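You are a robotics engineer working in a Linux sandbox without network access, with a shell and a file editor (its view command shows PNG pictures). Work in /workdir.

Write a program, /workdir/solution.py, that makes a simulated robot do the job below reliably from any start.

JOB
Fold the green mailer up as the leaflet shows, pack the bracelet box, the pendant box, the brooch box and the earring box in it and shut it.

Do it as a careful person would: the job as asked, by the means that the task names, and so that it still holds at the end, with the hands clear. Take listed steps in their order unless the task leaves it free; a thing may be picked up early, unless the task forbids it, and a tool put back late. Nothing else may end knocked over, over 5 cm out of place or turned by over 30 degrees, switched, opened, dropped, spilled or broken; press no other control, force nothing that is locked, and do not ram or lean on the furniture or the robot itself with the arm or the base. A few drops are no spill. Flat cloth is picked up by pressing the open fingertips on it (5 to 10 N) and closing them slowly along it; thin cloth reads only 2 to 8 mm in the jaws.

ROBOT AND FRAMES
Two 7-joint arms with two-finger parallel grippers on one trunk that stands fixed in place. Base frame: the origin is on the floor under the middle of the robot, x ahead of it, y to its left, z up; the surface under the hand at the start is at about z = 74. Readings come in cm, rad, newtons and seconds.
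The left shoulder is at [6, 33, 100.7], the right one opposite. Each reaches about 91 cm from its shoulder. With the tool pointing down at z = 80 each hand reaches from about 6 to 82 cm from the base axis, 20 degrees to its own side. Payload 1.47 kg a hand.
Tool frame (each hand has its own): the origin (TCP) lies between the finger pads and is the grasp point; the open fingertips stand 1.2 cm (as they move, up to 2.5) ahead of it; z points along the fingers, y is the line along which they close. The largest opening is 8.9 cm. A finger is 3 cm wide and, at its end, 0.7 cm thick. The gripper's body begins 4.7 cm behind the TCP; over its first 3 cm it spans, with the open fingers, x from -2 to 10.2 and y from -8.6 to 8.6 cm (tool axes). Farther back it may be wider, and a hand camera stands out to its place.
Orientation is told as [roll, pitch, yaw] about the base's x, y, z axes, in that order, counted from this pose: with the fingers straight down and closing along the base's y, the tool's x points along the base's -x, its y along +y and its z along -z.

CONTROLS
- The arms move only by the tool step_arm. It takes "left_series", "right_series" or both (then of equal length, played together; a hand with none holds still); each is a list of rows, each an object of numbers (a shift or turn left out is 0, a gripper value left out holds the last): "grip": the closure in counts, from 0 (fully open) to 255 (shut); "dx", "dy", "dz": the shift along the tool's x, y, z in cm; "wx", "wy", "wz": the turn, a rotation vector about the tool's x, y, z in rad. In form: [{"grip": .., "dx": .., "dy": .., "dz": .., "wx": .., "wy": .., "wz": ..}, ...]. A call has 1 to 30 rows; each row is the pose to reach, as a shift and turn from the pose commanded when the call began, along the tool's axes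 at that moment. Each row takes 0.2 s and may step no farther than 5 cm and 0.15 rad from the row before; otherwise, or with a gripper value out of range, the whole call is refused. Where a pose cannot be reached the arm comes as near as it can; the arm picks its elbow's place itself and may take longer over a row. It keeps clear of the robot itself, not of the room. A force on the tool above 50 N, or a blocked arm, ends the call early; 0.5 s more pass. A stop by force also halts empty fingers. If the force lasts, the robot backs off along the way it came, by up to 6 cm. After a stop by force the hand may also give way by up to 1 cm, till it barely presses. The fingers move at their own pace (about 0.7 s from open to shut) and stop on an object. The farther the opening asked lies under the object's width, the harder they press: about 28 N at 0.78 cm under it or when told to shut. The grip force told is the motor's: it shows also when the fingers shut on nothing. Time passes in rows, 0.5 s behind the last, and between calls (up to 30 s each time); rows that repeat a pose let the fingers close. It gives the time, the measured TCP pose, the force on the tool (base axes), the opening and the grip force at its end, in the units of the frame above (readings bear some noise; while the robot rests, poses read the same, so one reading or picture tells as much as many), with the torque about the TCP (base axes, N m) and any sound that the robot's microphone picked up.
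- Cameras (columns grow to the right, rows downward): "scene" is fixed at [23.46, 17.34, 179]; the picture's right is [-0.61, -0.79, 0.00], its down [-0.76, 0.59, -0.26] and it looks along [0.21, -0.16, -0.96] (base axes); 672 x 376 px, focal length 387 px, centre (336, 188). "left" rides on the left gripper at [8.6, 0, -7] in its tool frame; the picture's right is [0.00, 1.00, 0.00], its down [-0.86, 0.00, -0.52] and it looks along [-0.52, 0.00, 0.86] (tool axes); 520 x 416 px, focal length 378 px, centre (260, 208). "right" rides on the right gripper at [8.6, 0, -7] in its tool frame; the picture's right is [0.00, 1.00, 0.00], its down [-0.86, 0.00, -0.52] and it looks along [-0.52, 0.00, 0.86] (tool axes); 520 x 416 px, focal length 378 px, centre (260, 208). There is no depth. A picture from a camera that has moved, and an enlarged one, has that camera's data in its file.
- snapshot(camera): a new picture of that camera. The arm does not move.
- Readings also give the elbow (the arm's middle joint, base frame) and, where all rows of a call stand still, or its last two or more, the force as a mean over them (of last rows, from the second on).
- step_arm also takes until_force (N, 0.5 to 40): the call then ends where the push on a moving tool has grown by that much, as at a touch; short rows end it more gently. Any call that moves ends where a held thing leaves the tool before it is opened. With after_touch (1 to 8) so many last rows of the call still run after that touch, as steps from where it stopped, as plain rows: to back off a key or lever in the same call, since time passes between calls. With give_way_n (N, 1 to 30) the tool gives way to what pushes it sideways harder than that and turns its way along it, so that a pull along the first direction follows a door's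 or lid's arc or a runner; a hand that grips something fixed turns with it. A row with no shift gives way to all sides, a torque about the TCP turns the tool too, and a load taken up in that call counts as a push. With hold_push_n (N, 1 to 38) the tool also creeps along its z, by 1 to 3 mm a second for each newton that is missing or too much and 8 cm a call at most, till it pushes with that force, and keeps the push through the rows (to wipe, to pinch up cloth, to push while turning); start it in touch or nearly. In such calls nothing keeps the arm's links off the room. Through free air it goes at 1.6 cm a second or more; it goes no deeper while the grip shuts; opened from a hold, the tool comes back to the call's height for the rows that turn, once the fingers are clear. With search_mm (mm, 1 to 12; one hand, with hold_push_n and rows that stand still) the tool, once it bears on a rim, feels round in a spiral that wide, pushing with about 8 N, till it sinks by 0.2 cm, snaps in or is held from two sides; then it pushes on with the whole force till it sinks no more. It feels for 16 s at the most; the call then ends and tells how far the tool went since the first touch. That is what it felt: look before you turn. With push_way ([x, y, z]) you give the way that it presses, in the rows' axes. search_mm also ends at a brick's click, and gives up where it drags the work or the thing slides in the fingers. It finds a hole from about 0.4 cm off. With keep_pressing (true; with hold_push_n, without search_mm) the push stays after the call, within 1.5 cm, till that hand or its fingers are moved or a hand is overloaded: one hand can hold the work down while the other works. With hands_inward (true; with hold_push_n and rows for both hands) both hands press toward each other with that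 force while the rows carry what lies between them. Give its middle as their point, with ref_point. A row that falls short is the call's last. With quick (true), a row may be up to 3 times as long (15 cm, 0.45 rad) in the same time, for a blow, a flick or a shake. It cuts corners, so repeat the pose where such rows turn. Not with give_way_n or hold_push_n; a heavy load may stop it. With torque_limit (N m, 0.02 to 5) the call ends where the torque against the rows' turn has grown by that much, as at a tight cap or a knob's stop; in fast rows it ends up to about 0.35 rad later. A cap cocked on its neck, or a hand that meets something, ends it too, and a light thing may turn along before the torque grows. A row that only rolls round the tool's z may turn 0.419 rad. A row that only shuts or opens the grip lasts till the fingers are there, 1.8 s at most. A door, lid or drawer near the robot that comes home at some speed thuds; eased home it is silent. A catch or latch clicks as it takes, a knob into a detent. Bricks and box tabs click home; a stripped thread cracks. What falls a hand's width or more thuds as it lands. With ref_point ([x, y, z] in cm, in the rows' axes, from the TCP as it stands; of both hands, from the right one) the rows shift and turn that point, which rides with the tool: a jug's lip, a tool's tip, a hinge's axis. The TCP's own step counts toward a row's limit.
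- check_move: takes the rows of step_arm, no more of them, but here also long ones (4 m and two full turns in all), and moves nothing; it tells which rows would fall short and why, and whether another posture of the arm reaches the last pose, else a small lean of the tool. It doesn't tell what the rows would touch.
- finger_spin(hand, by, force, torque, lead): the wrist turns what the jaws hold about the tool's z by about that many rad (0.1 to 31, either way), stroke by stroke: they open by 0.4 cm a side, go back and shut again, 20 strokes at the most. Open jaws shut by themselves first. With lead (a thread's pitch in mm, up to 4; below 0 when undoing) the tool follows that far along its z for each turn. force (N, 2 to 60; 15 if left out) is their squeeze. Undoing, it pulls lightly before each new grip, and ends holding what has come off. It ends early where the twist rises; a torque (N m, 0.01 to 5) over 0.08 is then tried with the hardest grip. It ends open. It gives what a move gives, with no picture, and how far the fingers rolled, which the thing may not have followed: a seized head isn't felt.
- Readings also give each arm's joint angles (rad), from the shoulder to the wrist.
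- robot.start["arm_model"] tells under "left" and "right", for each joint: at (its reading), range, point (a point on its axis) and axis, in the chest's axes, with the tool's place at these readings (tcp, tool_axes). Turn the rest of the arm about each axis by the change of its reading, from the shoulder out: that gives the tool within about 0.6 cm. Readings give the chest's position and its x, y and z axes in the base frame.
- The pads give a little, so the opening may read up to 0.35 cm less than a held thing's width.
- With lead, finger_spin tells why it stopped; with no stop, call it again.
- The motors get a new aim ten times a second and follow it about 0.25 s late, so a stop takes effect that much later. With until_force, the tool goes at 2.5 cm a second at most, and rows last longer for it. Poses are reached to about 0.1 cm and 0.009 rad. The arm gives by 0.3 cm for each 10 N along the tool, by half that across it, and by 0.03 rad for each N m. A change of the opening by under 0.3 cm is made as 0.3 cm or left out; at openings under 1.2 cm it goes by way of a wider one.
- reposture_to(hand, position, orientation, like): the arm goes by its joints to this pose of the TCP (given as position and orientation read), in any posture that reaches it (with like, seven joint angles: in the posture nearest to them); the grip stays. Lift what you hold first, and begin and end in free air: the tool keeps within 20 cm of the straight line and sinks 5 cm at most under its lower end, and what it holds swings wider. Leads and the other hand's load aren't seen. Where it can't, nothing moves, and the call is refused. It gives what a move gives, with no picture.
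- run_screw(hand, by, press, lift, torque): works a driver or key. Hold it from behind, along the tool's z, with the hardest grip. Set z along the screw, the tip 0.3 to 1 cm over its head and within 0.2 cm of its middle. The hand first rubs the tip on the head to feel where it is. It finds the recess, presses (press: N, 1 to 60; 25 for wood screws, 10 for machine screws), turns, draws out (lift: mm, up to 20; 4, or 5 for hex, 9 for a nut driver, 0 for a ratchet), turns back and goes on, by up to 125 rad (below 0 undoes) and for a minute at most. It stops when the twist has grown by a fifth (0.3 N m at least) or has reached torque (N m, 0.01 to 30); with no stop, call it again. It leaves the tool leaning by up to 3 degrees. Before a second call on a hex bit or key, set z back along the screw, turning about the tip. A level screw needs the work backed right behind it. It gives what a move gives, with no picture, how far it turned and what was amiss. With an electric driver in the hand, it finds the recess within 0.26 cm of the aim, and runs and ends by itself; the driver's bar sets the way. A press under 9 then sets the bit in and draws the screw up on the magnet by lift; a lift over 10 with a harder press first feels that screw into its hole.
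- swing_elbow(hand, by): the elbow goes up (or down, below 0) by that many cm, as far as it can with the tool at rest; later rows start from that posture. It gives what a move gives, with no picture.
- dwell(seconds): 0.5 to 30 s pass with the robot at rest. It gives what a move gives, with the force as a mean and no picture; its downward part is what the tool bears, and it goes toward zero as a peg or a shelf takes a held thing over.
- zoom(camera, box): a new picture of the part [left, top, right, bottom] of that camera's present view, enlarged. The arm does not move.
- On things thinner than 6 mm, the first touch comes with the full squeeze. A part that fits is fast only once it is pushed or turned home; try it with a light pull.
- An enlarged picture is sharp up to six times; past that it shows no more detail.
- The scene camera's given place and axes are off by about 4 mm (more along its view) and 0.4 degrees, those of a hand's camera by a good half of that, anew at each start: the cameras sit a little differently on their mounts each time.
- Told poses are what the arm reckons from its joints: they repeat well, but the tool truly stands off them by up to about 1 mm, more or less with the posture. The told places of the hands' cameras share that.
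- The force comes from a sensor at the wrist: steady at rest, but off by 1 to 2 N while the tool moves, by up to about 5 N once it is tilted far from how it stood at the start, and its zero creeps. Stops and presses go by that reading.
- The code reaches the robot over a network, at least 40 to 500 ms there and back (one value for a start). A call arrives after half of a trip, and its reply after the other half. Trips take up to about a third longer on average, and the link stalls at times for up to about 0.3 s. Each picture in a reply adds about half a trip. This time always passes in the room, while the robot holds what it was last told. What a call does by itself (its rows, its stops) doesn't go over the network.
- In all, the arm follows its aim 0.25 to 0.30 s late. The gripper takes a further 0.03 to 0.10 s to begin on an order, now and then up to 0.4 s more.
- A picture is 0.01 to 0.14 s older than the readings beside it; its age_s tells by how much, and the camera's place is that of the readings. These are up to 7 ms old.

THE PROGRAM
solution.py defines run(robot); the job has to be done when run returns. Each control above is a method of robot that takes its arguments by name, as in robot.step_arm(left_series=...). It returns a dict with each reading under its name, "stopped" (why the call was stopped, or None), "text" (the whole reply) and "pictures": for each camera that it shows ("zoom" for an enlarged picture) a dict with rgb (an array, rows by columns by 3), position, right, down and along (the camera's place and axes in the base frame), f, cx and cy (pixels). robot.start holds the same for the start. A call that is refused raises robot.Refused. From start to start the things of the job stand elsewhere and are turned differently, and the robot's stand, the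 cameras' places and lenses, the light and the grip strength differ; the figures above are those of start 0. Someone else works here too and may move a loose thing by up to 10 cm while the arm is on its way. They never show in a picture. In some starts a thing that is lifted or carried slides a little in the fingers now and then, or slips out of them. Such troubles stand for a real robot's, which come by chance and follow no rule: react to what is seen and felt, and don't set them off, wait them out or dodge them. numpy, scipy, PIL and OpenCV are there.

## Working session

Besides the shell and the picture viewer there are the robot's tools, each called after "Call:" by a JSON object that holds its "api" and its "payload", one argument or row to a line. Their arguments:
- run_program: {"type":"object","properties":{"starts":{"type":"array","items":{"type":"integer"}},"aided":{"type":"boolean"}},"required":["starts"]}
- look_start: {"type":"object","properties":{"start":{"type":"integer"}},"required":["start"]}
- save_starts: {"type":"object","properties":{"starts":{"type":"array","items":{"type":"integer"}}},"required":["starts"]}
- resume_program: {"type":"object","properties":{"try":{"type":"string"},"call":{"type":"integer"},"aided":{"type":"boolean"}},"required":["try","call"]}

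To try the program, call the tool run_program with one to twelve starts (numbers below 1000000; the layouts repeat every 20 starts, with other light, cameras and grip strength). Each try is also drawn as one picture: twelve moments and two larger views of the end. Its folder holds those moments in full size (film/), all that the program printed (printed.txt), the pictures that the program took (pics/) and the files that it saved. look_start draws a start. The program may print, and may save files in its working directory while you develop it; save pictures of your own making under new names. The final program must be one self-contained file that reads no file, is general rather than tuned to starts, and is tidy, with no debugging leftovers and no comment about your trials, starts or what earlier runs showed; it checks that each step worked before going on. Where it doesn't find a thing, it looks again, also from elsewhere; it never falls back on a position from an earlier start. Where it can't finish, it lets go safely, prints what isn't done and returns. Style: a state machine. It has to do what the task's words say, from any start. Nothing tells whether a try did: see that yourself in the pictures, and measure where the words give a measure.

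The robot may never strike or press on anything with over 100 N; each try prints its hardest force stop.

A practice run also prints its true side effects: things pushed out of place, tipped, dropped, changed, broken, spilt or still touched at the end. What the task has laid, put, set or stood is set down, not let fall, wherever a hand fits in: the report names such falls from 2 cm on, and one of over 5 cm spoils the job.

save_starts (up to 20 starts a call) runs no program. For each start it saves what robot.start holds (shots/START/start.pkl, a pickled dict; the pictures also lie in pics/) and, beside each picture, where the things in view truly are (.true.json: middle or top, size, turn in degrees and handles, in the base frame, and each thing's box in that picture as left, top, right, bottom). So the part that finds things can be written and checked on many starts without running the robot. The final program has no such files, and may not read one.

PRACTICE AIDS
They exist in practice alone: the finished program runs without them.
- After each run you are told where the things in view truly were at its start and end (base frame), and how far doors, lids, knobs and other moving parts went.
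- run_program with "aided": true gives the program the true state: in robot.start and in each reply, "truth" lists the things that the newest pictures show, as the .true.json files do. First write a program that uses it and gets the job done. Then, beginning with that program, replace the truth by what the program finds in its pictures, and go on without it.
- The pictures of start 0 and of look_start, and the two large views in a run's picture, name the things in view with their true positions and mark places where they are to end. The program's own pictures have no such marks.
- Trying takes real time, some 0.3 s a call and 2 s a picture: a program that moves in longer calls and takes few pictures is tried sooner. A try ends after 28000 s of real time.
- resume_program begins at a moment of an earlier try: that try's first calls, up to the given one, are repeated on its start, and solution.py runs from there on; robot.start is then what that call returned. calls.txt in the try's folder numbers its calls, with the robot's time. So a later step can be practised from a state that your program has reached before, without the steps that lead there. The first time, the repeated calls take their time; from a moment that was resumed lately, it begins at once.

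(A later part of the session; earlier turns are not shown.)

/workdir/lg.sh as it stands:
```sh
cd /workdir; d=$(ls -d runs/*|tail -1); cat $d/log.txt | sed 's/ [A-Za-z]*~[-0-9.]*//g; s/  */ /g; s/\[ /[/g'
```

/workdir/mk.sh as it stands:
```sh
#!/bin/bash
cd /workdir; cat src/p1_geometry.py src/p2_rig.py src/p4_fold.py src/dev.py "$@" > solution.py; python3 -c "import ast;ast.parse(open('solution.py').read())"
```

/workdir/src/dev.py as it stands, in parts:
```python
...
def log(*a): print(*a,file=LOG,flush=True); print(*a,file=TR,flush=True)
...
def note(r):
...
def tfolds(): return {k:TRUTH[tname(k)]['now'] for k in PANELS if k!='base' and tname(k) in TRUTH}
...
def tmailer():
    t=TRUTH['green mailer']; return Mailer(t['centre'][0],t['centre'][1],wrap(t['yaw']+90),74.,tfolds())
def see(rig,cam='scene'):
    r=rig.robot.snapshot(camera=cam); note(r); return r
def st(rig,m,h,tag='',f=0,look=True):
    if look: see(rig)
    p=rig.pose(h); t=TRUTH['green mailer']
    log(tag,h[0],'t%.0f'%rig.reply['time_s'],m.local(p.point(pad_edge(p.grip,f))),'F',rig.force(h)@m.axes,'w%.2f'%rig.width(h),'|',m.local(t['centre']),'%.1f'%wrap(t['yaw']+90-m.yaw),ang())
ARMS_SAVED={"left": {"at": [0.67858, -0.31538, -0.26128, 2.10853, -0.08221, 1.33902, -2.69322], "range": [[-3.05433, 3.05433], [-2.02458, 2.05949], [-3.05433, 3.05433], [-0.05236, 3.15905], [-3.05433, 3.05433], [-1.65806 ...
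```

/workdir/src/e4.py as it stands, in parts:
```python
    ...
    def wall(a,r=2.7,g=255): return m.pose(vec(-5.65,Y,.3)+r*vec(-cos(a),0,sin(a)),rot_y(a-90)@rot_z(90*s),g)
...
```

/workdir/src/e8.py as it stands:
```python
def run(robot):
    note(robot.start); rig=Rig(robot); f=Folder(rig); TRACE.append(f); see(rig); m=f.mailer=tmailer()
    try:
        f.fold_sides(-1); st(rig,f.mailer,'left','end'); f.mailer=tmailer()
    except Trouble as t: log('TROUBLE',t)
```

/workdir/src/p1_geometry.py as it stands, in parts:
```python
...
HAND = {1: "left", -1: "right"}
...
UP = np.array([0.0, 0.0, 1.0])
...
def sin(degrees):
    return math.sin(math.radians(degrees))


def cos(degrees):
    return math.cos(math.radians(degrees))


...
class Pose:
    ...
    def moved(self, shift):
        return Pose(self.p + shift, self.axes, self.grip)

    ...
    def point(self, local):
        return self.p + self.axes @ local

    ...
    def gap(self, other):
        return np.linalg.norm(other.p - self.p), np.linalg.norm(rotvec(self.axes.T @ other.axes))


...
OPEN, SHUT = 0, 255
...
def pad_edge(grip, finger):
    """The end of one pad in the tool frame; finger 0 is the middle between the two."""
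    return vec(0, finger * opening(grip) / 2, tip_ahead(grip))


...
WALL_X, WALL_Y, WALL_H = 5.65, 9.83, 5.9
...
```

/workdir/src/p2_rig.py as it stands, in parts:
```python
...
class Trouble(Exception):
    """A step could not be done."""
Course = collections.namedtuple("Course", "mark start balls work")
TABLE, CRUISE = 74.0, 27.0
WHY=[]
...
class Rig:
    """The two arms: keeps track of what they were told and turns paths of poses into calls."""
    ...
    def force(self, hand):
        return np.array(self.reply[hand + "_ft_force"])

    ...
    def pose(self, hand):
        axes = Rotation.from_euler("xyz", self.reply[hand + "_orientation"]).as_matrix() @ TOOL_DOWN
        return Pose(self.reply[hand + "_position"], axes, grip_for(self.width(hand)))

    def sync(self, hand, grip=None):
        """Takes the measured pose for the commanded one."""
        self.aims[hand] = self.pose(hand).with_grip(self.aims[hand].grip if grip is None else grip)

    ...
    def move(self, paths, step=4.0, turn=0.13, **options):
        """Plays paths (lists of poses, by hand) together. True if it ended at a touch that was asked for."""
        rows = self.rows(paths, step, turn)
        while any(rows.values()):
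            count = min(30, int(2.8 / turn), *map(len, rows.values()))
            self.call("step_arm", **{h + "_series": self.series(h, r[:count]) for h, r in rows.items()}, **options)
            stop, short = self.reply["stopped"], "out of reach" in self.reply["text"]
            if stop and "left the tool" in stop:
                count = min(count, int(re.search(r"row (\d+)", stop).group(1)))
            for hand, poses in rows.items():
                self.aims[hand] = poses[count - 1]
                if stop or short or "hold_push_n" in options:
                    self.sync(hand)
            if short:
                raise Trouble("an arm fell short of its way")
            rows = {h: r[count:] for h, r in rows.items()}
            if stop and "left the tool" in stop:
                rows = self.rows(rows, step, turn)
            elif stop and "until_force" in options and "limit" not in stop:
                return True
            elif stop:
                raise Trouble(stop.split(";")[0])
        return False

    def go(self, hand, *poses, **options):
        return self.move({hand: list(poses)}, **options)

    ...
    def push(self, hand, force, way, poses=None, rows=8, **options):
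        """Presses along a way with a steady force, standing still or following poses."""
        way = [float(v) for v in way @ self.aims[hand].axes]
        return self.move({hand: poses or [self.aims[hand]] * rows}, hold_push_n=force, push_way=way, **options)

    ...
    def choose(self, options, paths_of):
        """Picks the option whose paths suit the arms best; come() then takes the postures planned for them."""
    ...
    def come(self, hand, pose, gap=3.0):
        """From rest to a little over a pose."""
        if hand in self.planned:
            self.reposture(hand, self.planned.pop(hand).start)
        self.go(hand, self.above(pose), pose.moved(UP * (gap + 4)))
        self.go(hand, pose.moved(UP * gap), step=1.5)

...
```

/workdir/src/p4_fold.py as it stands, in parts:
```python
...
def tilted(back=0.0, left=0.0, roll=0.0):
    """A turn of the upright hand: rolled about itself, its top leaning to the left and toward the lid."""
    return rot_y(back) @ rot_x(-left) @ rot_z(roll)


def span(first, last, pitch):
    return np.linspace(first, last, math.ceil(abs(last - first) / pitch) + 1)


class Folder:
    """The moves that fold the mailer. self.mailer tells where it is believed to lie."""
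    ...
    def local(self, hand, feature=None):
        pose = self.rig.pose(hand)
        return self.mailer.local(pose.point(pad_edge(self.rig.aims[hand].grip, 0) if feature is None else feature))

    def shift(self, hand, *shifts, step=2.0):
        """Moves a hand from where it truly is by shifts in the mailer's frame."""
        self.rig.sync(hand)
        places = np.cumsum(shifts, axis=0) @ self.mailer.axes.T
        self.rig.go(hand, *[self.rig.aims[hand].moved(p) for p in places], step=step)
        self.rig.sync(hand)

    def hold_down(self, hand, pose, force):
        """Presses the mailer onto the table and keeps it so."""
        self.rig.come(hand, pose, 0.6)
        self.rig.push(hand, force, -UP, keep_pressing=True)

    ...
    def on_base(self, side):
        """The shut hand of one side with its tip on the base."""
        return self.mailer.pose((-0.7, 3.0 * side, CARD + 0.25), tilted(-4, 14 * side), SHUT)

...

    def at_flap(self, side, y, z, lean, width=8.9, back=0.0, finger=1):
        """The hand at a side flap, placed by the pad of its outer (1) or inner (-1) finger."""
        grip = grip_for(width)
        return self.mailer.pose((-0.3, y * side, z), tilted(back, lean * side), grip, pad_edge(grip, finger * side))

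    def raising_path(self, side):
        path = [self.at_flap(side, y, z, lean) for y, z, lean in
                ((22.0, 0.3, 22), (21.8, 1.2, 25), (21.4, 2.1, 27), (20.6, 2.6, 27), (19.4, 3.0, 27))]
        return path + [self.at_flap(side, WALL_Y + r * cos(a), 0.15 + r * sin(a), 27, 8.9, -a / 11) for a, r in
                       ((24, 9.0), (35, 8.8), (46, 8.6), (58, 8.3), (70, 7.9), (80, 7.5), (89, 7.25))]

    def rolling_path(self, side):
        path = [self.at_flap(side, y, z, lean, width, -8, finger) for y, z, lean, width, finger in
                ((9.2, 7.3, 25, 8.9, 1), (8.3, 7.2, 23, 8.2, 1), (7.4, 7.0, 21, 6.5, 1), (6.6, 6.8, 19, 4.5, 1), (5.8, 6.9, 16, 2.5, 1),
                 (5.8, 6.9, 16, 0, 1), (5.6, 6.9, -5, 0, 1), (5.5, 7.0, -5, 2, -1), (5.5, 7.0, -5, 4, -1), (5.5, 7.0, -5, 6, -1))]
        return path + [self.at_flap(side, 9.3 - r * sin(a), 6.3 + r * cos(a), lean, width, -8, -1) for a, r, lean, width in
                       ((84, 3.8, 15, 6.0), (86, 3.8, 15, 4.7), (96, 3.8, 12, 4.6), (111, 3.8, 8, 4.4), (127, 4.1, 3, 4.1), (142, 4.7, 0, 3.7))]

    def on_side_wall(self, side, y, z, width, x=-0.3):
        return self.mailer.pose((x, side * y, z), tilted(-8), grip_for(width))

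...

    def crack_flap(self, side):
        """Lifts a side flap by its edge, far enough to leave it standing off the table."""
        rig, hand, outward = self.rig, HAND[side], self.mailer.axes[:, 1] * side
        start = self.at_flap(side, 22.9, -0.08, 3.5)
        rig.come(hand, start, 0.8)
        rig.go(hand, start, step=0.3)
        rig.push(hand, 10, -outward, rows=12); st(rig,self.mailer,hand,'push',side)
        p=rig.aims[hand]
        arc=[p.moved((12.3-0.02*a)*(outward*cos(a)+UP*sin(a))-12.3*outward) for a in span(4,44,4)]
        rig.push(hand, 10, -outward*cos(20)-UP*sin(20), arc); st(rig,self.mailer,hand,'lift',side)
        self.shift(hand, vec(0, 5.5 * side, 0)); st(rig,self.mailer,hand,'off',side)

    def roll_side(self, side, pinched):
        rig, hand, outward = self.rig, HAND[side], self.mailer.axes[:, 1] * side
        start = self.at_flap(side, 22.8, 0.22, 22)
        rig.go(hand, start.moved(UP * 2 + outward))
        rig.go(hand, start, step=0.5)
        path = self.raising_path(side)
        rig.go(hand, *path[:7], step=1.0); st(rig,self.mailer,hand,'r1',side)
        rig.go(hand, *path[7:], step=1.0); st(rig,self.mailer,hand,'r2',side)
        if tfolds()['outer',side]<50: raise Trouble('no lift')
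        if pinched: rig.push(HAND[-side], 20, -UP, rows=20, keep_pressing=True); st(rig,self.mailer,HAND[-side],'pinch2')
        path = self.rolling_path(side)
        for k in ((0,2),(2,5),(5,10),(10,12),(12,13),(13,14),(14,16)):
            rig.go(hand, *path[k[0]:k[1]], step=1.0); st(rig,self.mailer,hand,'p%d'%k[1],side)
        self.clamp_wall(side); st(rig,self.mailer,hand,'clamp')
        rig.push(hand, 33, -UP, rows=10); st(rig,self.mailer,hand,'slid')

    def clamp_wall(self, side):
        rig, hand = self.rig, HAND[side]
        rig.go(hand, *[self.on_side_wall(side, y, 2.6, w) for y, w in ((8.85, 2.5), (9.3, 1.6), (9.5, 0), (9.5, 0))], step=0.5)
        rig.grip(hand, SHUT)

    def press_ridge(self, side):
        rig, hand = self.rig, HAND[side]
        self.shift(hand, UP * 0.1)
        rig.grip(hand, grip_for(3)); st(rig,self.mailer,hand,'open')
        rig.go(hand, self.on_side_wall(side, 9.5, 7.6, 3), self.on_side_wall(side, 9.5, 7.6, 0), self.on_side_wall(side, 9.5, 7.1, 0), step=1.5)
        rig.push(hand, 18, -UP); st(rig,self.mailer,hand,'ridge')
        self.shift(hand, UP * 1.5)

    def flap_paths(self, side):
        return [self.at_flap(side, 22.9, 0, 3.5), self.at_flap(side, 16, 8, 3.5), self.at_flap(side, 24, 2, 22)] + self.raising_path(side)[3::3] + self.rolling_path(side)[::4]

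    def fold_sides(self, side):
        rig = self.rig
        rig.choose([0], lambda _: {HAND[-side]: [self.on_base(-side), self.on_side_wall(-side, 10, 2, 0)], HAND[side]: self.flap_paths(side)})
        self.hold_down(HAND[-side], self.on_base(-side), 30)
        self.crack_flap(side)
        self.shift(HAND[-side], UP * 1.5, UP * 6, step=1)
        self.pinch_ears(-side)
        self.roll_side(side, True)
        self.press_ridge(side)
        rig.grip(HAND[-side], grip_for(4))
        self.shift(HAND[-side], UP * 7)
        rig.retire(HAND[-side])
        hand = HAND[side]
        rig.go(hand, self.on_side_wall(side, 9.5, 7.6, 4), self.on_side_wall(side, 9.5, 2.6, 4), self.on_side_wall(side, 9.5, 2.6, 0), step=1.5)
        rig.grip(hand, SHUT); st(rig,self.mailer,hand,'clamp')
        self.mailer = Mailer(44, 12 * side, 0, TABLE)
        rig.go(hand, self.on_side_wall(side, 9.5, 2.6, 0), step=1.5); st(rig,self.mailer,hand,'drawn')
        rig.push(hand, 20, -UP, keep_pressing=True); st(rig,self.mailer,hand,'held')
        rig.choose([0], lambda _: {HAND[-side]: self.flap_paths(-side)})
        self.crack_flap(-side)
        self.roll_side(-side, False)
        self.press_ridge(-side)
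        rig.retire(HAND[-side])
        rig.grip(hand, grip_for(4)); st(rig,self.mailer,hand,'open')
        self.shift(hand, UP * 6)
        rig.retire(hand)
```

```bash
cd /workdir && ./lg.sh | sed 's/ [LR][fb]e=[-0-9.]*//g' | tail -n +8
```

```text
pinch2 l t304 [0.2 9.29 0.45] F [-5.11 6.31 19.9 ] w0.32 | [0. 0. 0.2] 0.0 fr=91.1 ba=91.7 Rw=-3.2 Ro=87.2 Rt=6.6 Ri=9.5
p2 r t306 [-0.24 -8.83 7.26] F [-1.14 -9.12 4.4 ] w8.32 | [0. 0. 0.1] 0.0 fr=91.1 ba=91.7 li=-1.7 Rw=-3.9 Ro=90.5 Rt=38.1 Ri=14.7
p5 r t307 [-0.28 -5.6 7.02] F [-0.22 1.1 2.2 ] w2.21 | [0. 0. 0.1] 0.0 fr=91.1 ba=91.7 li=-1.7 Rw=-2.5 Ro=90.4 Rt=64.9 Ri=21.0
p10 r t310 [-0.34 -11.28 7.41] F [-1.21 0.48 1.5 ] w5.63 | [0. 0. 0.1] 0.0 fr=91.1 ba=91.7 li=-1.7 Ro=82.0 Rt=75.7 Ri=19.2
p12 r t312 [-0.1 -10.05 5.36] F [0.24 -2.1 0.9 ] w4.35 | [0. -0.1 0.2] 0.0 fr=91.1 ba=91.7 li=-1.7 Ro=88.9 Rt=74.8 Ri=17.5
p13 r t314 [-0.12 -10.05 4.99] F [-0.85 -2.72 3.1 ] w4.35 | [0. -0.1 0.1] 0.0 fr=91.1 ba=91.7 li=-1.7 Ro=89.0 Rt=74.9 Ri=26.8
 STOP step_arm stopped in row 1 (right hand): the held thing left the tool; the commanded pose is now the measured one
p14 r t315 [-0.12 -10.06 4.43] F [-0. 0.1 0.9] w4.03 | [0. -0.1 0.1] 0.0 fr=91.1 ba=91.1 Ro=89.0 Rt=74.8 Ri=41.6
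p16 r t317 [-0.23 -10.03 2.63] F [-0.26 -2.3 2.2 ] w3.33 | [0. -0.1 0.1] 0.0 fr=91.1 ba=91.1 Ro=90.4 Rt=98.3 Ri=47.8
clamp r t320 [-0.18 -9.16 2.58] F [0.65 2.81 1.2 ] w1.95 | [0.1 -0.1 0.2] 0.0 fr=91.1 ba=91.1 Ro=88.9 Rt=86.9 Ri=77.9
slid r t322 [-0.1 -9.16 2.34] F [-9.04 -3.66 32.4 ] w1.98 | [0.1 -0.1 0.1] 0.0 fr=91.1 ba=91.1 Ro=89.5 Rt=84.0 Ri=81.4
open r t325 [-0.16 -9.32 2.37] F [-1.01 0.28 0.4 ] w2.69 | [0. -0.1 0.2] 0.0 fr=91.1 ba=91.1 Ro=89.9 Rt=69.3 Ri=109.3
ridge r t330 [-0.37 -9.54 6.53] F [-7.85 -3.04 19.1 ] w0.00 | [0.1 -0.1 0.1] 0.0 fr=91.1 ba=91.1 Ro=90.4 Rt=68.7 Ri=109.8
clamp r t347 [-0.07 -9.47 2.92] F [-0.26 -2.2 11. ] w0.29 | [0.08 7. 0.2 ] 0.0 fr=84.3 ba=83.6 Rt=2.3 Ri=88.1
drawn r t350 [-0.13 -9.13 2.88] F [-1.3 3.8 9. ] w0.32 | [0. 7.3 0.2] 0.0 fr=84.2 ba=83.5 Ri=89.1
held r t352 [-0.11 -9.12 2.83] F [-6.8 1.4 20. ] w0.32 | [0. 7.3 0.2] 0.0 fr=84.2 ba=83.5 Ri=90.0
 option 0 1.16
push l t363 [-0.28 21.21 0.32] F [-1.1 4.6 7.3] w8.90 | [0. 7.3 0.2] 0.0 fr=84.2 ba=83.7 Ri=90.1
lift l t366 [-0.37 13.17 6.61] F [0.2 0.4 -0.4] w8.83 | [0. 7.3 0.2] 0.0 fr=80.7 ba=83.5 Ri=90.1
off l t368 [-0.42 18.73 6.63] F [-0.2 0.4 -0.1] w8.83 | [0. 7.3 0.2] 0.0 fr=80.7 ba=83.7 Ri=90.0
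r1 l t374 [-0.24 16.98 5.15] F [0.5 0.5 0.4] w8.83 | [0. 7.3 0.6] 0.0 fr=80.6 Ro=2.6 Ri=90.2
r2 l t377 [-0.25 9.96 7.34] F [0.7 0. 0. ] w8.83 | [0. 7.3 0.2] 0.0 fr=79.0 ba=80.8 Ri=90.1
TROUBLE no lift
```

```bash
cd /workdir && grep -n -A22 '^p14 r' runs/048*/trace.txt | cut -c1-130 | sed 's/  */ /g'; grep -B3 -A3 'right_gripper_width: \(1.9\|0.9\)' runs/048*/texts.txt | grep -E 'right_gri|time_s' | head -12
```

```text
41:p14 r t315 [ -0.12 -10.06 4.43] F [-0. 0.1 0.9] w4.03 | [ 0. -0.1 0.1] 0.0 fr=91.1 ba=91.1 Lfe=91.5 Lbe=91.3 Rfe=89.5 Rb
42- step_arm r 4 [-0.23 -8.37 2.63] F [-0.26 -2.3 2.2 ] w3.33 {}
43-p16 r t317 [ -0.23 -10.03 2.63] F [-0.26 -2.3 2.2 ] w3.33 | [ 0. -0.1 0.1] 0.0 fr=91.1 ba=91.1 Lfe=91.5 Lbe=91.3 Rfe=90.0
44- step_arm r 5 [-0.18 -9.14 2.58] F [0.75 3.11 1.1 ] w1.95 {}
45- step_arm r 1 [-0.18 -9.16 2.58] F [0.65 2.81 1.2 ] w1.95 {}
46-clamp r t320 [-0.18 -9.16 2.58] F [0.65 2.81 1.2 ] w1.95 | [ 0.1 -0.1 0.2] 0.0 fr=91.1 ba=91.1 Lfe=91.5 Lbe=91.3 Rfe=89.5 Rbe
47- step_arm r 10 [-0.1 -9.16 2.34] F [-9.04 -3.66 32.4 ] w1.98 {'hold_push_n': np.int64(33), 'push_way': array([0.14, 0. 
48-slid r t322 [-0.1 -9.16 2.34] F [-9.04 -3.66 32.4 ] w1.98 | [ 0.1 -0.1 0.1] 0.0 fr=91.1 ba=91.1 Lfe=91.5 Lbe=91.3 Rfe=89.5 R
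49- step_arm r 1 [-0.1 -9.16 2.33] F [-8.94 -3.46 32. ] w1.95 {}
50- step_arm r 1 [-0.16 -9.32 2.37] F [-1.01 0.28 0.4 ] w2.69 {}
51-open r t325 [-0.16 -9.32 2.37] F [-1.01 0.28 0.4 ] w2.69 | [ 0. -0.1 0.2] 0.0 fr=91.1 ba=91.1 Lfe=91.5 Lbe=91.3 Rfe=89.5 R
52- step_arm r 6 [-0.38 -9.6 6.55] F [-3.61 0.44 9.3 ] w0.00 {}
53- step_arm r 8 [-0.37 -9.54 6.53] F [-7.85 -3.04 19.1 ] w0.00 {'hold_push_n': np.int64(18), 'push_way': array([0.14, 0. ,
54-ridge r t330 [-0.37 -9.54 6.53] F [-7.85 -3.04 19.1 ] w0.00 | [ 0.1 -0.1 0.1] 0.0 fr=91.1 ba=91.1 Lfe=91.5 Lbe=91.3 Rfe=89.9 
55- step_arm r 1 [-0.48 -9.8 7.52] F [-0.51 0.39 0. ] w0.00 {}
56- step_arm l 1 [0.35 9.18 0.03] F [1.57 1.73 8.4 ] w3.87 {}
57- step_arm l 4 [0.25 9.35 6.63] F [ 0.1 0.2 -0.7] w3.65 {}
58- step_arm l 5 [ 0.33 9.3 24.67] F [ 0.2 0. -0.3] w3.65 {}
59- reposture_to l 0 [-2.74 32.35 26.58] F [-0.21 0.4 -0.3 ] w3.65 {}
60- step_arm r 6 [-0.02 -9.41 3.08] F [-0.53 -3.91 17.9 ] w1.66 {}
61- step_arm r 1 [-0.07 -9.47 2.92] F [-0.26 -2.2 11. ] w0.29 {}
62-clamp r t347 [-0.07 -9.47 2.92] F [-0.26 -2.2 11. ] w0.29 | [0.08 7. 0.2 ] 0.0 fr=84.3 ba=83.6 Lfe~76.4 Lbe~72.7 Rfe=59.4 
63- step_arm r 8 [-0.13 -9.13 2.88] F [-1.3 3.8 9. ] w0.32 {}
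right_gripper_width: 1.95
right_grip_force: 22.8
right_gripper_width: 1.95
right_grip_force: 23.3
right_gripper_width: 1.98
right_grip_force: 23.8
right_gripper_width: 1.95
right_grip_force: 23.0
```

```bash
cd /workdir && python3 - <<'E'
s=open('src/p2_rig.py').read()
s=s.replace("""                if stop or short or "hold_push_n" in options:
                    self.sync(hand)
""","""                free = np.linalg.norm(self.force(hand)) < 3.5
                if stop or short or free and self.aims[hand].gap(self.pose(hand))[0] > 0.25:
                    self.sync(hand)
                elif "hold_push_n" in options:
                    self.sync(hand)
                    self.aims[hand] = self.aims[hand].moved(-GIVE * self.force(hand))
""")
s=s.replace("TABLE, CRUISE = 74.0, 27.0","TABLE, CRUISE, GIVE = 74.0, 27.0, 0.03")
open('src/p2_rig.py','w').write(s)
s=open('src/p4_fold.py').read()
s=s.replace("(127, 4.1, 3, 4.1), (142, 4.7, 0, 3.7))]","(127, 4.1, 3, 4.1), (142, 4.7, 0, 3.7),\n                        (151, 5.4, 0, 3.4), (158, 5.8, 0, 3.0))]")
s=s.replace("(12,13),(13,14),(14,16)):","(12,14),(14,16),(16,18)):")
s=s.replace("""        rig.push(hand, 33, -UP, rows=10); st(rig,self.mailer,hand,'slid')
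""","")
s=s.replace("""self.on_side_wall(side, y, 2.6, w) for y, w in ((8.85, 2.5), (9.3, 1.6), (9.5, 0), (9.5, 0))]""","""self.on_side_wall(side, y, z, w) for y, z, w in ((8.95, 0.8, 2.2), (9.3, 0.9, 1.5), (9.5, 1.05, 0), (9.5, 1.1, 0))]""")
s=s.replace("""        self.shift(hand, UP * 0.1)
""","")
s=s.replace("""        rig.push(hand, 18, -UP); st(rig,self.mailer,hand,'ridge')
""","""        rig.push(hand, 18, -UP); st(rig,self.mailer,hand,'ridge')
        if 'click' not in rig.reply['text'] and tfolds()['top',side]<80: raise Trouble('no click')
""")
open('src/p4_fold.py','w').write(s)
E
./mk.sh src/e8.py; cat > lg.sh <<'E'
cd /workdir; d=$(ls -d runs/*|tail -1); cat $d/log.txt | sed 's/ [A-Za-z]*~[-0-9.]*//g; s/  */ /g; s/\[ /[/g; s/ \]/]/g; s/; the commanded pose.*//' | if [ -n "$1" ]; then sed -E "s/ ($1)=[-0-9.]*//g"; else cat; fi
E
```

```text
(no output)
```

Call:
{"api": "resume_program", "payload": {
  "try": "runs/035_start13",
  "call": 166,
  "aided": true
}}

```text
start 13: the program ran to its end; ended at 374 s after 78 calls; force stops 0; side effects: mailer right side is still touched; mailer right inner is still touched; picture: runs/049_start13/film.png
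truly, at the start (base frame, cm): green mailer middle [43.3, -3.0, 74.1], turned -85.0 degrees; bracelet box middle [55.6, 29.5, 74.8], turned 41.0 degrees; green mailer inside top [43.7, -3.0, 74.3], turned -85.0 degrees; pendant box middle [77.2, -25.9, 74.8], turned 49.0 degrees; brooch box middle [50.8, -37.5, 74.8], turned -171.0 degrees; earring box middle [34.5, 28.8, 74.8], turned -2.0 degrees; green mailer left inner wall middle [41.5, 16.2, 74.1], turned to 0.0 degrees (shut 90.0, open 0.0); green mailer left wall top middle [41.8, 13.0, 74.1], turned to 0.0 degrees (shut 90.0, open 0.0); green mailer right wall top middle [44.8, -19.0, 74.1], turned to 0.0 degrees (shut 90.0, open 0.0); green mailer right outer wall middle [44.5, -15.7, 74.1], turned to -0.0 degrees (shut 90.0, open 0.0); green mailer right inner wall middle [45.1, -22.2, 74.1], turned to 0.0 degrees (shut 90.0, open 0.0); green mailer left back ear middle [50.6, 9.7, 74.1], turned to 0.0 degrees (shut 90.0, open 0.0); green mailer right front ear middle [36.0, -15.7, 74.1], turned to -0.0 degrees (shut 90.0, open 0.0); green mailer left outer wall middle [42.1, 9.7, 74.1], turned to -0.0 degrees (shut 90.0, open 0.0); green mailer right back ear middle [52.9, -14.1, 74.1], turned to 0.0 degrees (shut 90.0, open 0.0); green mailer left lid wing middle [59.3, 9.4, 74.1], turned to 0.0 degrees (shut 90.0, open 0.0)
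truly, at the end (base frame, cm): green mailer middle [44.4, -12.0, 74.2], turned -90.0 degrees; bracelet box middle [55.6, 29.5, 74.8], turned 41.0 degrees; green mailer inside top [44.8, -12.0, 74.3], turned -90.0 degrees; pendant box middle [77.2, -25.9, 74.8], turned 49.0 degrees; brooch box middle [50.8, -37.5, 74.8], turned -171.0 degrees; earring box middle [34.5, 28.8, 74.8], turned -2.0 degrees; green mailer right wall top middle [44.3, -21.5, 80.0], turned to 93.7 degrees (shut 90.0, open 0.0); green mailer right outer wall middle [44.3, -21.9, 77.1], turned to 89.9 degrees (shut 90.0, open 0.0); green mailer right inner wall middle [44.3, -21.2, 77.1], turned to 86.8 degrees (shut 90.0, open 0.0); green mailer right front ear middle [41.1, -21.5, 77.0], turned to 89.5 degrees (shut 90.0, open 0.0); green mailer left lid wing middle [50.5, -1.2, 85.6], turned to 0.1 degrees (shut 90.0, open 0.0); green mailer left front ear middle [41.1, -2.0, 77.0], turned to 76.6 degrees (shut 90.0, open 0.0); green mailer left back ear middle [47.7, -1.8, 77.0], turned to 72.7 degrees (shut 90.0, open 0.0); green mailer right lid wing middle [50.5, -22.9, 85.6], turned to -1.5 degrees (shut 90.0, open 0.0); green mailer lid middle [50.5, -12.1, 85.5], turned to -1.3 degrees (shut 90.0, open 0.0); green mailer front wall middle [38.7, -12.0, 77.1], turned to 89.4 degrees (shut 90.0, open 0.0)
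truly, parts that move: green mailer left inner wall turns from 90 (shut) to 0 (open) degrees: 0 at the start, 0 to 16.9 on the way, 16.9 at the end; green mailer left wall top turns from 90 (shut) to 0 (open) degrees: 0 at the start, 0 to 34.2 on the way, 34.2 at the end; green mailer right wall top turns from 90 (shut) to 0 (open) degrees: 0 at the start, -0.1 to 98.3 on the way, 93.7 at the end; green mailer right outer wall turns from 90 (shut) to 0 (open) degrees: -0 at the start, -0 to 90.5 on the way, 89.9 at the end; green mailer right inner wall turns from 90 (shut) to 0 (open) degrees: 0 at the start, 0 to 110.3 on the way, 86.8 at the end; green mailer left back ear turns from 90 (shut) to 0 (open) degrees: 0 at the start, 0 to 91.4 on the way, 72.7 at the end; green mailer right front ear turns from 90 (shut) to 0 (open) degrees: -0 at the start, -0 to 90.2 on the way, 89.5 at the end; green mailer left outer wall turns from 90 (shut) to 0 (open) degrees: -0 at the start, -0 to 13.8 on the way, 13.8 at the end
```

```bash
cd /workdir && ./lg.sh '[LR][fb]e|li|fr|ba' | tail -n +11
```

```text
p10 r t310 [-0.34 -11.3 7.4] F [-1.11 0.58 1.4] w5.63 | [0. 0. 0.1] 0.0 Ro=80.5 Rt=76.8 Ri=19.4
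p12 r t312 [-0.08 -10.09 5.33] F [-0.06 -2.3 0.7] w4.42 | [0. 0. 0.2] 0.0 Ro=88.8 Rt=75.2 Ri=17.8
p14 r t314 [-0.15 -10.03 4.44] F [-0.96 -2.22 3.1] w4.03 | [0. 0. 0.1] 0.0 Ro=89.1 Rt=74.0 Ri=42.7
 STOP step_arm stopped in row 3 (right hand): the held thing left the tool
p16 r t316 [-0.28 -10.03 2.63] F [0.5 0.11 0.1] w3.46 | [0. -0.1 0.2] 0.0 Ro=90.4 Rt=93.3 Ri=51.6
p18 r t317 [-0.24 -10.04 1.12] F [-1.38 -1.32 6.2] w2.91 | [0. -0.1 0.1] 0.0 Ro=90.3 Rt=98.3 Ri=60.3
clamp r t320 [-0.22 -9.59 1.16] F [0.93 -1.98 2.2] w0.93 | [0. -0.1 0.1] 0.0 Ro=90.0 Rt=70.1 Ri=110.0
open r t321 [-0.19 -9.59 1.18] F [-1.01 0.38 -0.1] w2.72 | [0. -0.1 0.1] 0.0 Ro=89.8 Rt=71.8 Ri=107.2
 SOUND ['heard: click, click'] []
ridge r t326 [-0.15 -9.25 6.3] F [-4.99 -0.79 16.1] w0.00 | [0. -0.1 0.1] 0.0 Ro=90.4 Rt=94.0 Ri=86.4
clamp r t343 [-0.29 -9.54 2.56] F [-0.9 0.18 -0.1] w0.96 | [-0.1 -0. 0.2] 0.0 Ro=89.6 Rt=93.2 Ri=87.2
drawn r t346 [-0.28 -9.5 2.56] F [-1.2 -0.1 0.3] w0.96 | [-0.1 0. 0.2] 0.0 Ro=89.6 Rt=93.2 Ri=87.2
held r t348 [0.1 -9.4 2.43] F [0.7 0.1 10.9] w0.96 | [0.3 0.1 0.2] 0.0 Ro=89.6 Rt=93.3 Ri=87.1
 option 0 1.16
push l t361 [-0.37 22.48 0.03] F [-1.9 9.8 4.2] w8.93 | [0.3 0.1 0.2] 0.0 Ro=89.6 Rt=93.5 Ri=86.9
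lift l t364 [-0.36 16.85 7.58] F [-0.2 0.3 -0.3] w8.90 | [0.3 -0.1 0.1] 0.0 Ro=89.9 Rt=93.6 Ri=86.9
off l t366 [-0.34 22.38 7.57] F [-0.1 0.3 -0.2] w8.90 | [0.3 -0.1 0.2] 0.0 Lt=6.5 Li=1.9 Ro=90.0 Rt=93.6 Ri=86.9
r1 l t371 [-0.37 17.11 5.24] F [0.3 2.3 -0.5] w8.90 | [0.3 -0.1 0.4] 0.0 Lo=13.8 Lt=34.2 Li=16.9 Ro=90.4 Rt=93.7 Ri=86.8
r2 l t374 [-0.31 9.96 7.4] F [0.7 0.2 0.3] w8.90 | [0.4 0. 0.1] 0.0 Ro=89.9 Rt=93.7 Ri=86.8
TROUBLE no lift
```

```bash
cd /workdir && awk '$2>345 && $2<353' runs/049*/calls.txt | cut -c1-60; python3 - <<'E'
s=open('src/p4_fold.py').read()
a=s.index("    def raising_path(self"); b=s.index("    def rolling_path")
s=s[:a]+'''    def raising_path(self, side, reach=11.95):
        """From the flap's edge on the table to the top of the upright outer wall."""
        def at(a):
            r = np.interp(a, (0, 16, 28, 40, 52, 70, 89), (reach, reach - 0.1, 10.9, 9.6, 8.7, 7.9, 7.25))
            lean = np.interp(a, (0, 4, 20), (3.5, 4, 25))
            return self.at_flap(side, WALL_Y + r * cos(a), r * sin(a) + np.interp(a, (0, 30), (-0.08, 0.15)), lean, 8.9,
                                np.interp(a, (30, 89), (0, -8)), 1, np.interp(a, (30, 89), (0, -0.3)))
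        return [at(a) for a in (*span(0, 28, 3.5), *span(34, 89, 7))]

'''+s[b:]
s=s.replace("back=0.0, finger=1):\n        \"\"\"The hand at a side flap","back=0.0, finger=1, x=-0.3):\n        \"\"\"The hand at a side flap").replace("self.mailer.pose((-0.3, y * side, z), tilted(back, lean","self.mailer.pose((x, y * side, z), tilted(back, lean")
a=s.index("    def crack_flap(self"); b=s.index("        if pinched:")
s=s[:a]+'''    def roll_side(self, side, pinched):
        rig, hand, outward = self.rig, HAND[side], self.mailer.axes[:, 1] * side
        start = self.raising_path(side, 13.1)[0]
        rig.come(hand, start, 0.8)
        rig.go(hand, start, step=0.3)
        rig.push(hand, 10, -outward, rows=12); st(rig,self.mailer,hand,'push',side)
        reach = side * self.mailer.local(rig.aims[hand].point(pad_edge(OPEN, side)))[1] - WALL_Y
        rig.go(hand, *self.raising_path(side, reach)[1:]); st(rig,self.mailer,hand,'raised',side)
        if abs(tfolds()['front ear',side]-90)>5: raise Trouble('no lift')
'''+s[b:]
s=s.replace("return [self.at_flap(side, 22.9, 0, 3.5), self.at_flap(side, 16, 8, 3.5), self.at_flap(side, 24, 2, 22)] + self.raising_path(side)[3::3]","return self.raising_path(side)[::3]")
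s=s.replace("""        self.hold_down(HAND[-side], self.on_base(-side), 30)
        self.crack_flap(side)
        self.shift(HAND[-side], UP * 1.5, UP * 6, step=1)
""","""        rig.come(HAND[-side], self.on_side_wall(-side, 10.2, 7.5, 4.5, 0))
""")
s=s.replace("        self.crack_flap(-side)\n","")
open('src/p4_fold.py','w').write(s)
E
cat > src/e9.py <<'E'
def run(robot):
    note(robot.start); rig=Rig(robot); f=Folder(rig); TRACE.append(f); see(rig); m=f.mailer=tmailer()
    try:
        rig.aims['right'].grip=SHUT
        rig.choose([0], lambda _: {'left': f.flap_paths(1)})
        f.roll_side(1,False); f.press_ridge(1)
    except Trouble as t: log('TROUBLE',t)
E
./mk.sh src/e9.py
```

```text
225 345.6 s step_arm
226 345.7 s snapshot
227 347.9 s step_arm
228 348.0 s snapshot
229 352.1 s reposture_to
```

Call:
{"api": "resume_program", "payload": {
  "try": "runs/049_start13",
  "call": 228,
  "aided": true
}}

```text
start 13: the program ran to its end; ended at 368 s after 9 calls; force stops 0; side effects: mailer right side is still touched; mailer right inner is still touched; picture: runs/050_start13/film.png
truly, at the start (base frame, cm): green mailer middle [43.3, -3.0, 74.1], turned -85.0 degrees; bracelet box middle [55.6, 29.5, 74.8], turned 41.0 degrees; green mailer inside top [43.7, -3.0, 74.3], turned -85.0 degrees; pendant box middle [77.2, -25.9, 74.8], turned 49.0 degrees; brooch box middle [50.8, -37.5, 74.8], turned -171.0 degrees; earring box middle [34.5, 28.8, 74.8], turned -2.0 degrees; green mailer left inner wall middle [41.5, 16.2, 74.1], turned to 0.0 degrees (shut 90.0, open 0.0); green mailer left wall top middle [41.8, 13.0, 74.1], turned to 0.0 degrees (shut 90.0, open 0.0); green mailer right wall top middle [44.8, -19.0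, 74.1], turned to 0.0 degrees (shut 90.0, open 0.0); green mailer right outer wall middle [44.5, -15.7, 74.1], turned to -0.0 degrees (shut 90.0, open 0.0); green mailer right inner wall middle [45.1, -22.2, 74.1], turned to 0.0 degrees (shut 90.0, open 0.0); green mailer left back ear middle [50.6, 9.7, 74.1], turned to 0.0 degrees (shut 90.0, open 0.0); green mailer right front ear middle [36.0, -15.7, 74.1], turned to -0.0 degrees (shut 90.0, open 0.0); green mailer left outer wall middle [42.1, 9.7, 74.1], turned to -0.0 degrees (shut 90.0, open 0.0); green mailer right back ear middle [52.9, -14.1, 74.1], turned to 0.0 degrees (shut 90.0, open 0.0); green mailer left lid wing middle [59.3, 9.4, 74.1], turned to 0.0 degrees (shut 90.0, open 0.0)
truly, at the end (base frame, cm): green mailer middle [44.2, -12.0, 74.1], turned -90.0 degrees; bracelet box middle [55.6, 29.5, 74.8], turned 41.0 degrees; green mailer inside top [44.6, -12.0, 74.3], turned -90.0 degrees; pendant box middle [77.2, -25.9, 74.8], turned 49.0 degrees; brooch box middle [50.8, -37.5, 74.8], turned -171.0 degrees; earring box middle [34.5, 28.8, 74.8], turned -2.0 degrees; green mailer right wall top middle [44.2, -21.5, 80.0], turned to 93.7 degrees (shut 90.0, open 0.0); green mailer right outer wall middle [44.2, -21.8, 77.1], turned to 89.7 degrees (shut 90.0, open 0.0); green mailer right inner wall middle [44.2, -21.1, 77.1], turned to 86.8 degrees (shut 90.0, open 0.0); green mailer right front ear middle [41.1, -21.5, 76.9], turned to 89.5 degrees (shut 90.0, open 0.0); green mailer left lid wing middle [49.8, -1.1, 85.6], turned to 0.1 degrees (shut 90.0, open 0.0); green mailer left front ear middle [41.0, -1.9, 76.9], turned to 76.6 degrees (shut 90.0, open 0.0); green mailer lid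 middle [49.8, -11.9, 85.5], turned to -1.3 degrees (shut 90.0, open 0.0); green mailer right lid wing middle [49.9, -22.8, 85.6], turned to -1.5 degrees (shut 90.0, open 0.0); green mailer left back ear middle [47.4, -1.7, 76.9], turned to 72.7 degrees (shut 90.0, open 0.0); green mailer front wall middle [38.6, -12.0, 77.1], turned to 91.0 degrees (shut 90.0, open 0.0)
truly, parts that move: green mailer left inner wall turns from 90 (shut) to 0 (open) degrees: 0 at the start, 0 to 0 on the way, 0 at the end; green mailer left wall top turns from 90 (shut) to 0 (open) degrees: 0 at the start, 0 to 0 on the way, 0 at the end; green mailer right wall top turns from 90 (shut) to 0 (open) degrees: 0 at the start, -0.1 to 98.3 on the way, 93.7 at the end; green mailer right outer wall turns from 90 (shut) to 0 (open) degrees: -0 at the start, -0 to 90.5 on the way, 89.7 at the end; green mailer right inner wall turns from 90 (shut) to 0 (open) degrees: 0 at the start, 0 to 110.3 on the way, 86.8 at the end; green mailer left back ear turns from 90 (shut) to 0 (open) degrees: 0 at the start, 0 to 91.4 on the way, 72.7 at the end; green mailer right front ear turns from 90 (shut) to 0 (open) degrees: -0 at the start, -0 to 90.2 on the way, 89.5 at the end; green mailer left outer wall turns from 90 (shut) to 0 (open) degrees: -0 at the start, -0 to 0.6 on the way, 0 at the end
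```

```bash
cd /workdir && ./lg.sh 'R[fb]e|R[oti]|li|fr|ba'
```

```text
 option 0 1.16
push l t364 [0.15 22.06 0.03] F [-2.3 10. 6.1] w8.93 | [0. 0. 0.2] 0.0 Lfe=76.6 Lbe=72.7
raised l t368 [-0.44 9.8 7.75] F [0.7 0.1 0.2] w8.90 | [-0.1 -0.1 0.2] 0.0 Lfe=76.6 Lbe=72.7
TROUBLE no lift
```

```bash
cd /workdir && python3 - <<'E'
s=open('src/dev.py').read()
s=s.replace("    if look: see(rig)\n","    if look:\n        see(rig); keep=set(FRESH); r=see(rig,h); FRESH.update(keep|{t['name'] for t in r.get('truth',[])})\n")
open('src/dev.py','w').write(s)
s=open('src/p4_fold.py').read()
s=s.replace("""        rig.go(hand, *self.raising_path(side, reach)[1:]); st(rig,self.mailer,hand,'raised',side)
""","""        path=self.raising_path(side, reach); log(reach)
        for k in range(1,len(path),2):
            rig.go(hand, *path[k:k+2]); st(rig,self.mailer,hand,'r%d'%k,side)
            if k<10: see(rig,hand)['pictures'][hand]['rgb']
""")
open('src/p4_fold.py','w').write(s)
E
./mk.sh src/e9.py
```

```text
(no output)
```

Call:
{"api": "resume_program", "payload": {
  "try": "runs/049_start13",
  "call": 228,
  "aided": true
}}

```text
start 13: the program ran to its end; ended at 376 s after 40 calls; force stops 0; side effects: mailer right side is still touched; mailer right inner is still touched; picture: runs/051_start13/film.png
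truly, at the start (base frame, cm): green mailer middle [43.3, -3.0, 74.1], turned -85.0 degrees; bracelet box middle [55.6, 29.5, 74.8], turned 41.0 degrees; green mailer inside top [43.7, -3.0, 74.3], turned -85.0 degrees; pendant box middle [77.2, -25.9, 74.8], turned 49.0 degrees; brooch box middle [50.8, -37.5, 74.8], turned -171.0 degrees; earring box middle [34.5, 28.8, 74.8], turned -2.0 degrees; green mailer left inner wall middle [41.5, 16.2, 74.1], turned to 0.0 degrees (shut 90.0, open 0.0); green mailer left wall top middle [41.8, 13.0, 74.1], turned to 0.0 degrees (shut 90.0, open 0.0); green mailer right wall top middle [44.8, -19.0, 74.1], turned to 0.0 degrees (shut 90.0, open 0.0); green mailer right outer wall middle [44.5, -15.7, 74.1], turned to -0.0 degrees (shut 90.0, open 0.0); green mailer right inner wall middle [45.1, -22.2, 74.1], turned to 0.0 degrees (shut 90.0, open 0.0); green mailer left back ear middle [50.6, 9.7, 74.1], turned to 0.0 degrees (shut 90.0, open 0.0); green mailer right front ear middle [36.0, -15.7, 74.1], turned to -0.0 degrees (shut 90.0, open 0.0); green mailer left outer wall middle [42.1, 9.7, 74.1], turned to -0.0 degrees (shut 90.0, open 0.0); green mailer right back ear middle [52.9, -14.1, 74.1], turned to 0.0 degrees (shut 90.0, open 0.0); green mailer left lid wing middle [59.3, 9.4, 74.1], turned to 0.0 degrees (shut 90.0, open 0.0)
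truly, at the end (base frame, cm): green mailer middle [44.2, -12.0, 74.2], turned -90.0 degrees; bracelet box middle [55.6, 29.5, 74.8], turned 41.0 degrees; green mailer inside top [44.6, -12.0, 74.3], turned -90.0 degrees; pendant box middle [77.2, -25.9, 74.8], turned 49.0 degrees; brooch box middle [50.8, -37.5, 74.8], turned -171.0 degrees; earring box middle [34.5, 28.8, 74.8], turned -2.0 degrees; green mailer right wall top middle [44.2, -21.5, 80.0], turned to 93.8 degrees (shut 90.0, open 0.0); green mailer right outer wall middle [44.2, -21.9, 77.1], turned to 89.9 degrees (shut 90.0, open 0.0); green mailer right inner wall middle [44.2, -21.2, 77.1], turned to 86.7 degrees (shut 90.0, open 0.0); green mailer right front ear middle [41.1, -21.5, 76.9], turned to 89.5 degrees (shut 90.0, open 0.0); green mailer left lid wing middle [49.8, -1.2, 85.6], turned to 0.1 degrees (shut 90.0, open 0.0); green mailer left front ear middle [41.1, -2.0, 76.9], turned to 76.6 degrees (shut 90.0, open 0.0); green mailer left back ear middle [47.5, -1.8, 76.9], turned to 72.7 degrees (shut 90.0, open 0.0); green mailer lid middle [49.8, -12.1, 85.5], turned to -1.3 degrees (shut 90.0, open 0.0); green mailer right lid wing middle [49.8, -22.9, 85.6], turned to -1.5 degrees (shut 90.0, open 0.0); green mailer front wall middle [38.6, -12.0, 77.1], turned to 91.0 degrees (shut 90.0, open 0.0)
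truly, parts that move: green mailer left inner wall turns from 90 (shut) to 0 (open) degrees: 0 at the start, 0 to 15.2 on the way, 15.1 at the end; green mailer left wall top turns from 90 (shut) to 0 (open) degrees: 0 at the start, 0 to 31.4 on the way, 13 at the end; green mailer right wall top turns from 90 (shut) to 0 (open) degrees: 0 at the start, 0 to 93.8 on the way, 93.8 at the end; green mailer right outer wall turns from 90 (shut) to 0 (open) degrees: -0 at the start, -0 to 90.1 on the way, 89.9 at the end; green mailer right inner wall turns from 90 (shut) to 0 (open) degrees: 0 at the start, 0 to 87.1 on the way, 86.7 at the end; green mailer left back ear turns from 90 (shut) to 0 (open) degrees: 0 at the start, 0 to 72.7 on the way, 72.7 at the end; green mailer right front ear turns from 90 (shut) to 0 (open) degrees: -0 at the start, -0 to 89.6 on the way, 89.5 at the end; green mailer left outer wall turns from 90 (shut) to 0 (open) degrees: -0 at the start, -0 to 5 on the way, 0.2 at the end
```

```bash
cd /workdir && ./lg.sh 'R[fb]e|R[oti]|li|fr|ba'; ls runs/051*/pics/*left.png
```

```text
 option 0 1.16
push l t362 [0.21 21.95 0.03] F [-2. 9.4 5.8] w8.93 | [-0.1 -0.1 0.2] 0.0 Lfe=76.6 Lbe=72.7
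11.839841669264827
r1 l t363 [-0.08 21.69 1.42] F [0.9 6.4 0.3] w8.93 | [-0.1 -0.2 0.1] 0.0 Lfe=76.6 Lbe=72.7 Lt=5.2 Li=5.1
r3 l t364 [-0.07 21.3 2.9] F [1. 4.1 0.8] w8.90 | [-0.1 -0.2 0.1] 0.0 Lfe=76.6 Lbe=72.7 Lo=4.8 Lt=9.0 Li=8.6
r5 l t366 [-0.06 20.55 4.31] F [0.8 5.3 2.] w8.90 | [-0.1 -0.2 0.1] 0.0 Lfe=76.6 Lbe=72.7 Lo=4.9 Lt=16.9 Li=14.8
r7 l t367 [-0.09 19.48 5.44] F [0.8 3.1 1.5] w8.90 | [-0.1 -0.2 0.1] 0.0 Lfe=76.6 Lbe=72.7 Lo=3.9 Lt=31.4 Li=15.1
r9 l t369 [-0.21 16.9 6.5] F [0.6 0.1 0.5] w8.90 | [-0.1 -0.2 0.1] 0.0 Lfe=76.6 Lbe=72.7 Lt=13.0
r11 l t371 [-0.11 14.84 7.2] F [0.5 0. 0.3] w8.90 | [-0.1 -0.2 0.1] 0.0 Lfe=76.6 Lbe=72.7
r13 l t373 [-0.26 12.81 7.65] F [0.5 0.3 -0.1] w8.90 | [-0.1 -0.1 0.2] 0.0 Lfe=76.6 Lbe=72.7
r15 l t374 [-0.28 10.82 7.56] F [0.6 0.2 0.2] w8.90 | [-0.1 -0.1 0.1] 0.0 Lfe=76.6 Lbe=72.7
r17 l t375 [-0.36 9.93 7.41] F [0.8 0.2 0.] w8.90 | [-0.1 -0.1 0.2] 0.0 Lfe=76.6 Lbe=72.7
TROUBLE no lift
runs/051_start13/pics/281_left.png
runs/051_start13/pics/284_left.png
runs/051_start13/pics/285_left.png
runs/051_start13/pics/288_left.png
runs/051_start13/pics/289_left.png
runs/051_start13/pics/292_left.png
runs/051_start13/pics/293_left.png
runs/051_start13/pics/296_left.png
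runs/051_start13/pics/297_left.png
runs/051_start13/pics/300_left.png
runs/051_start13/pics/301_left.png
runs/051_start13/pics/304_left.png
runs/051_start13/pics/307_left.png
runs/051_start13/pics/310_left.png
runs/051_start13/pics/313_left.png
```

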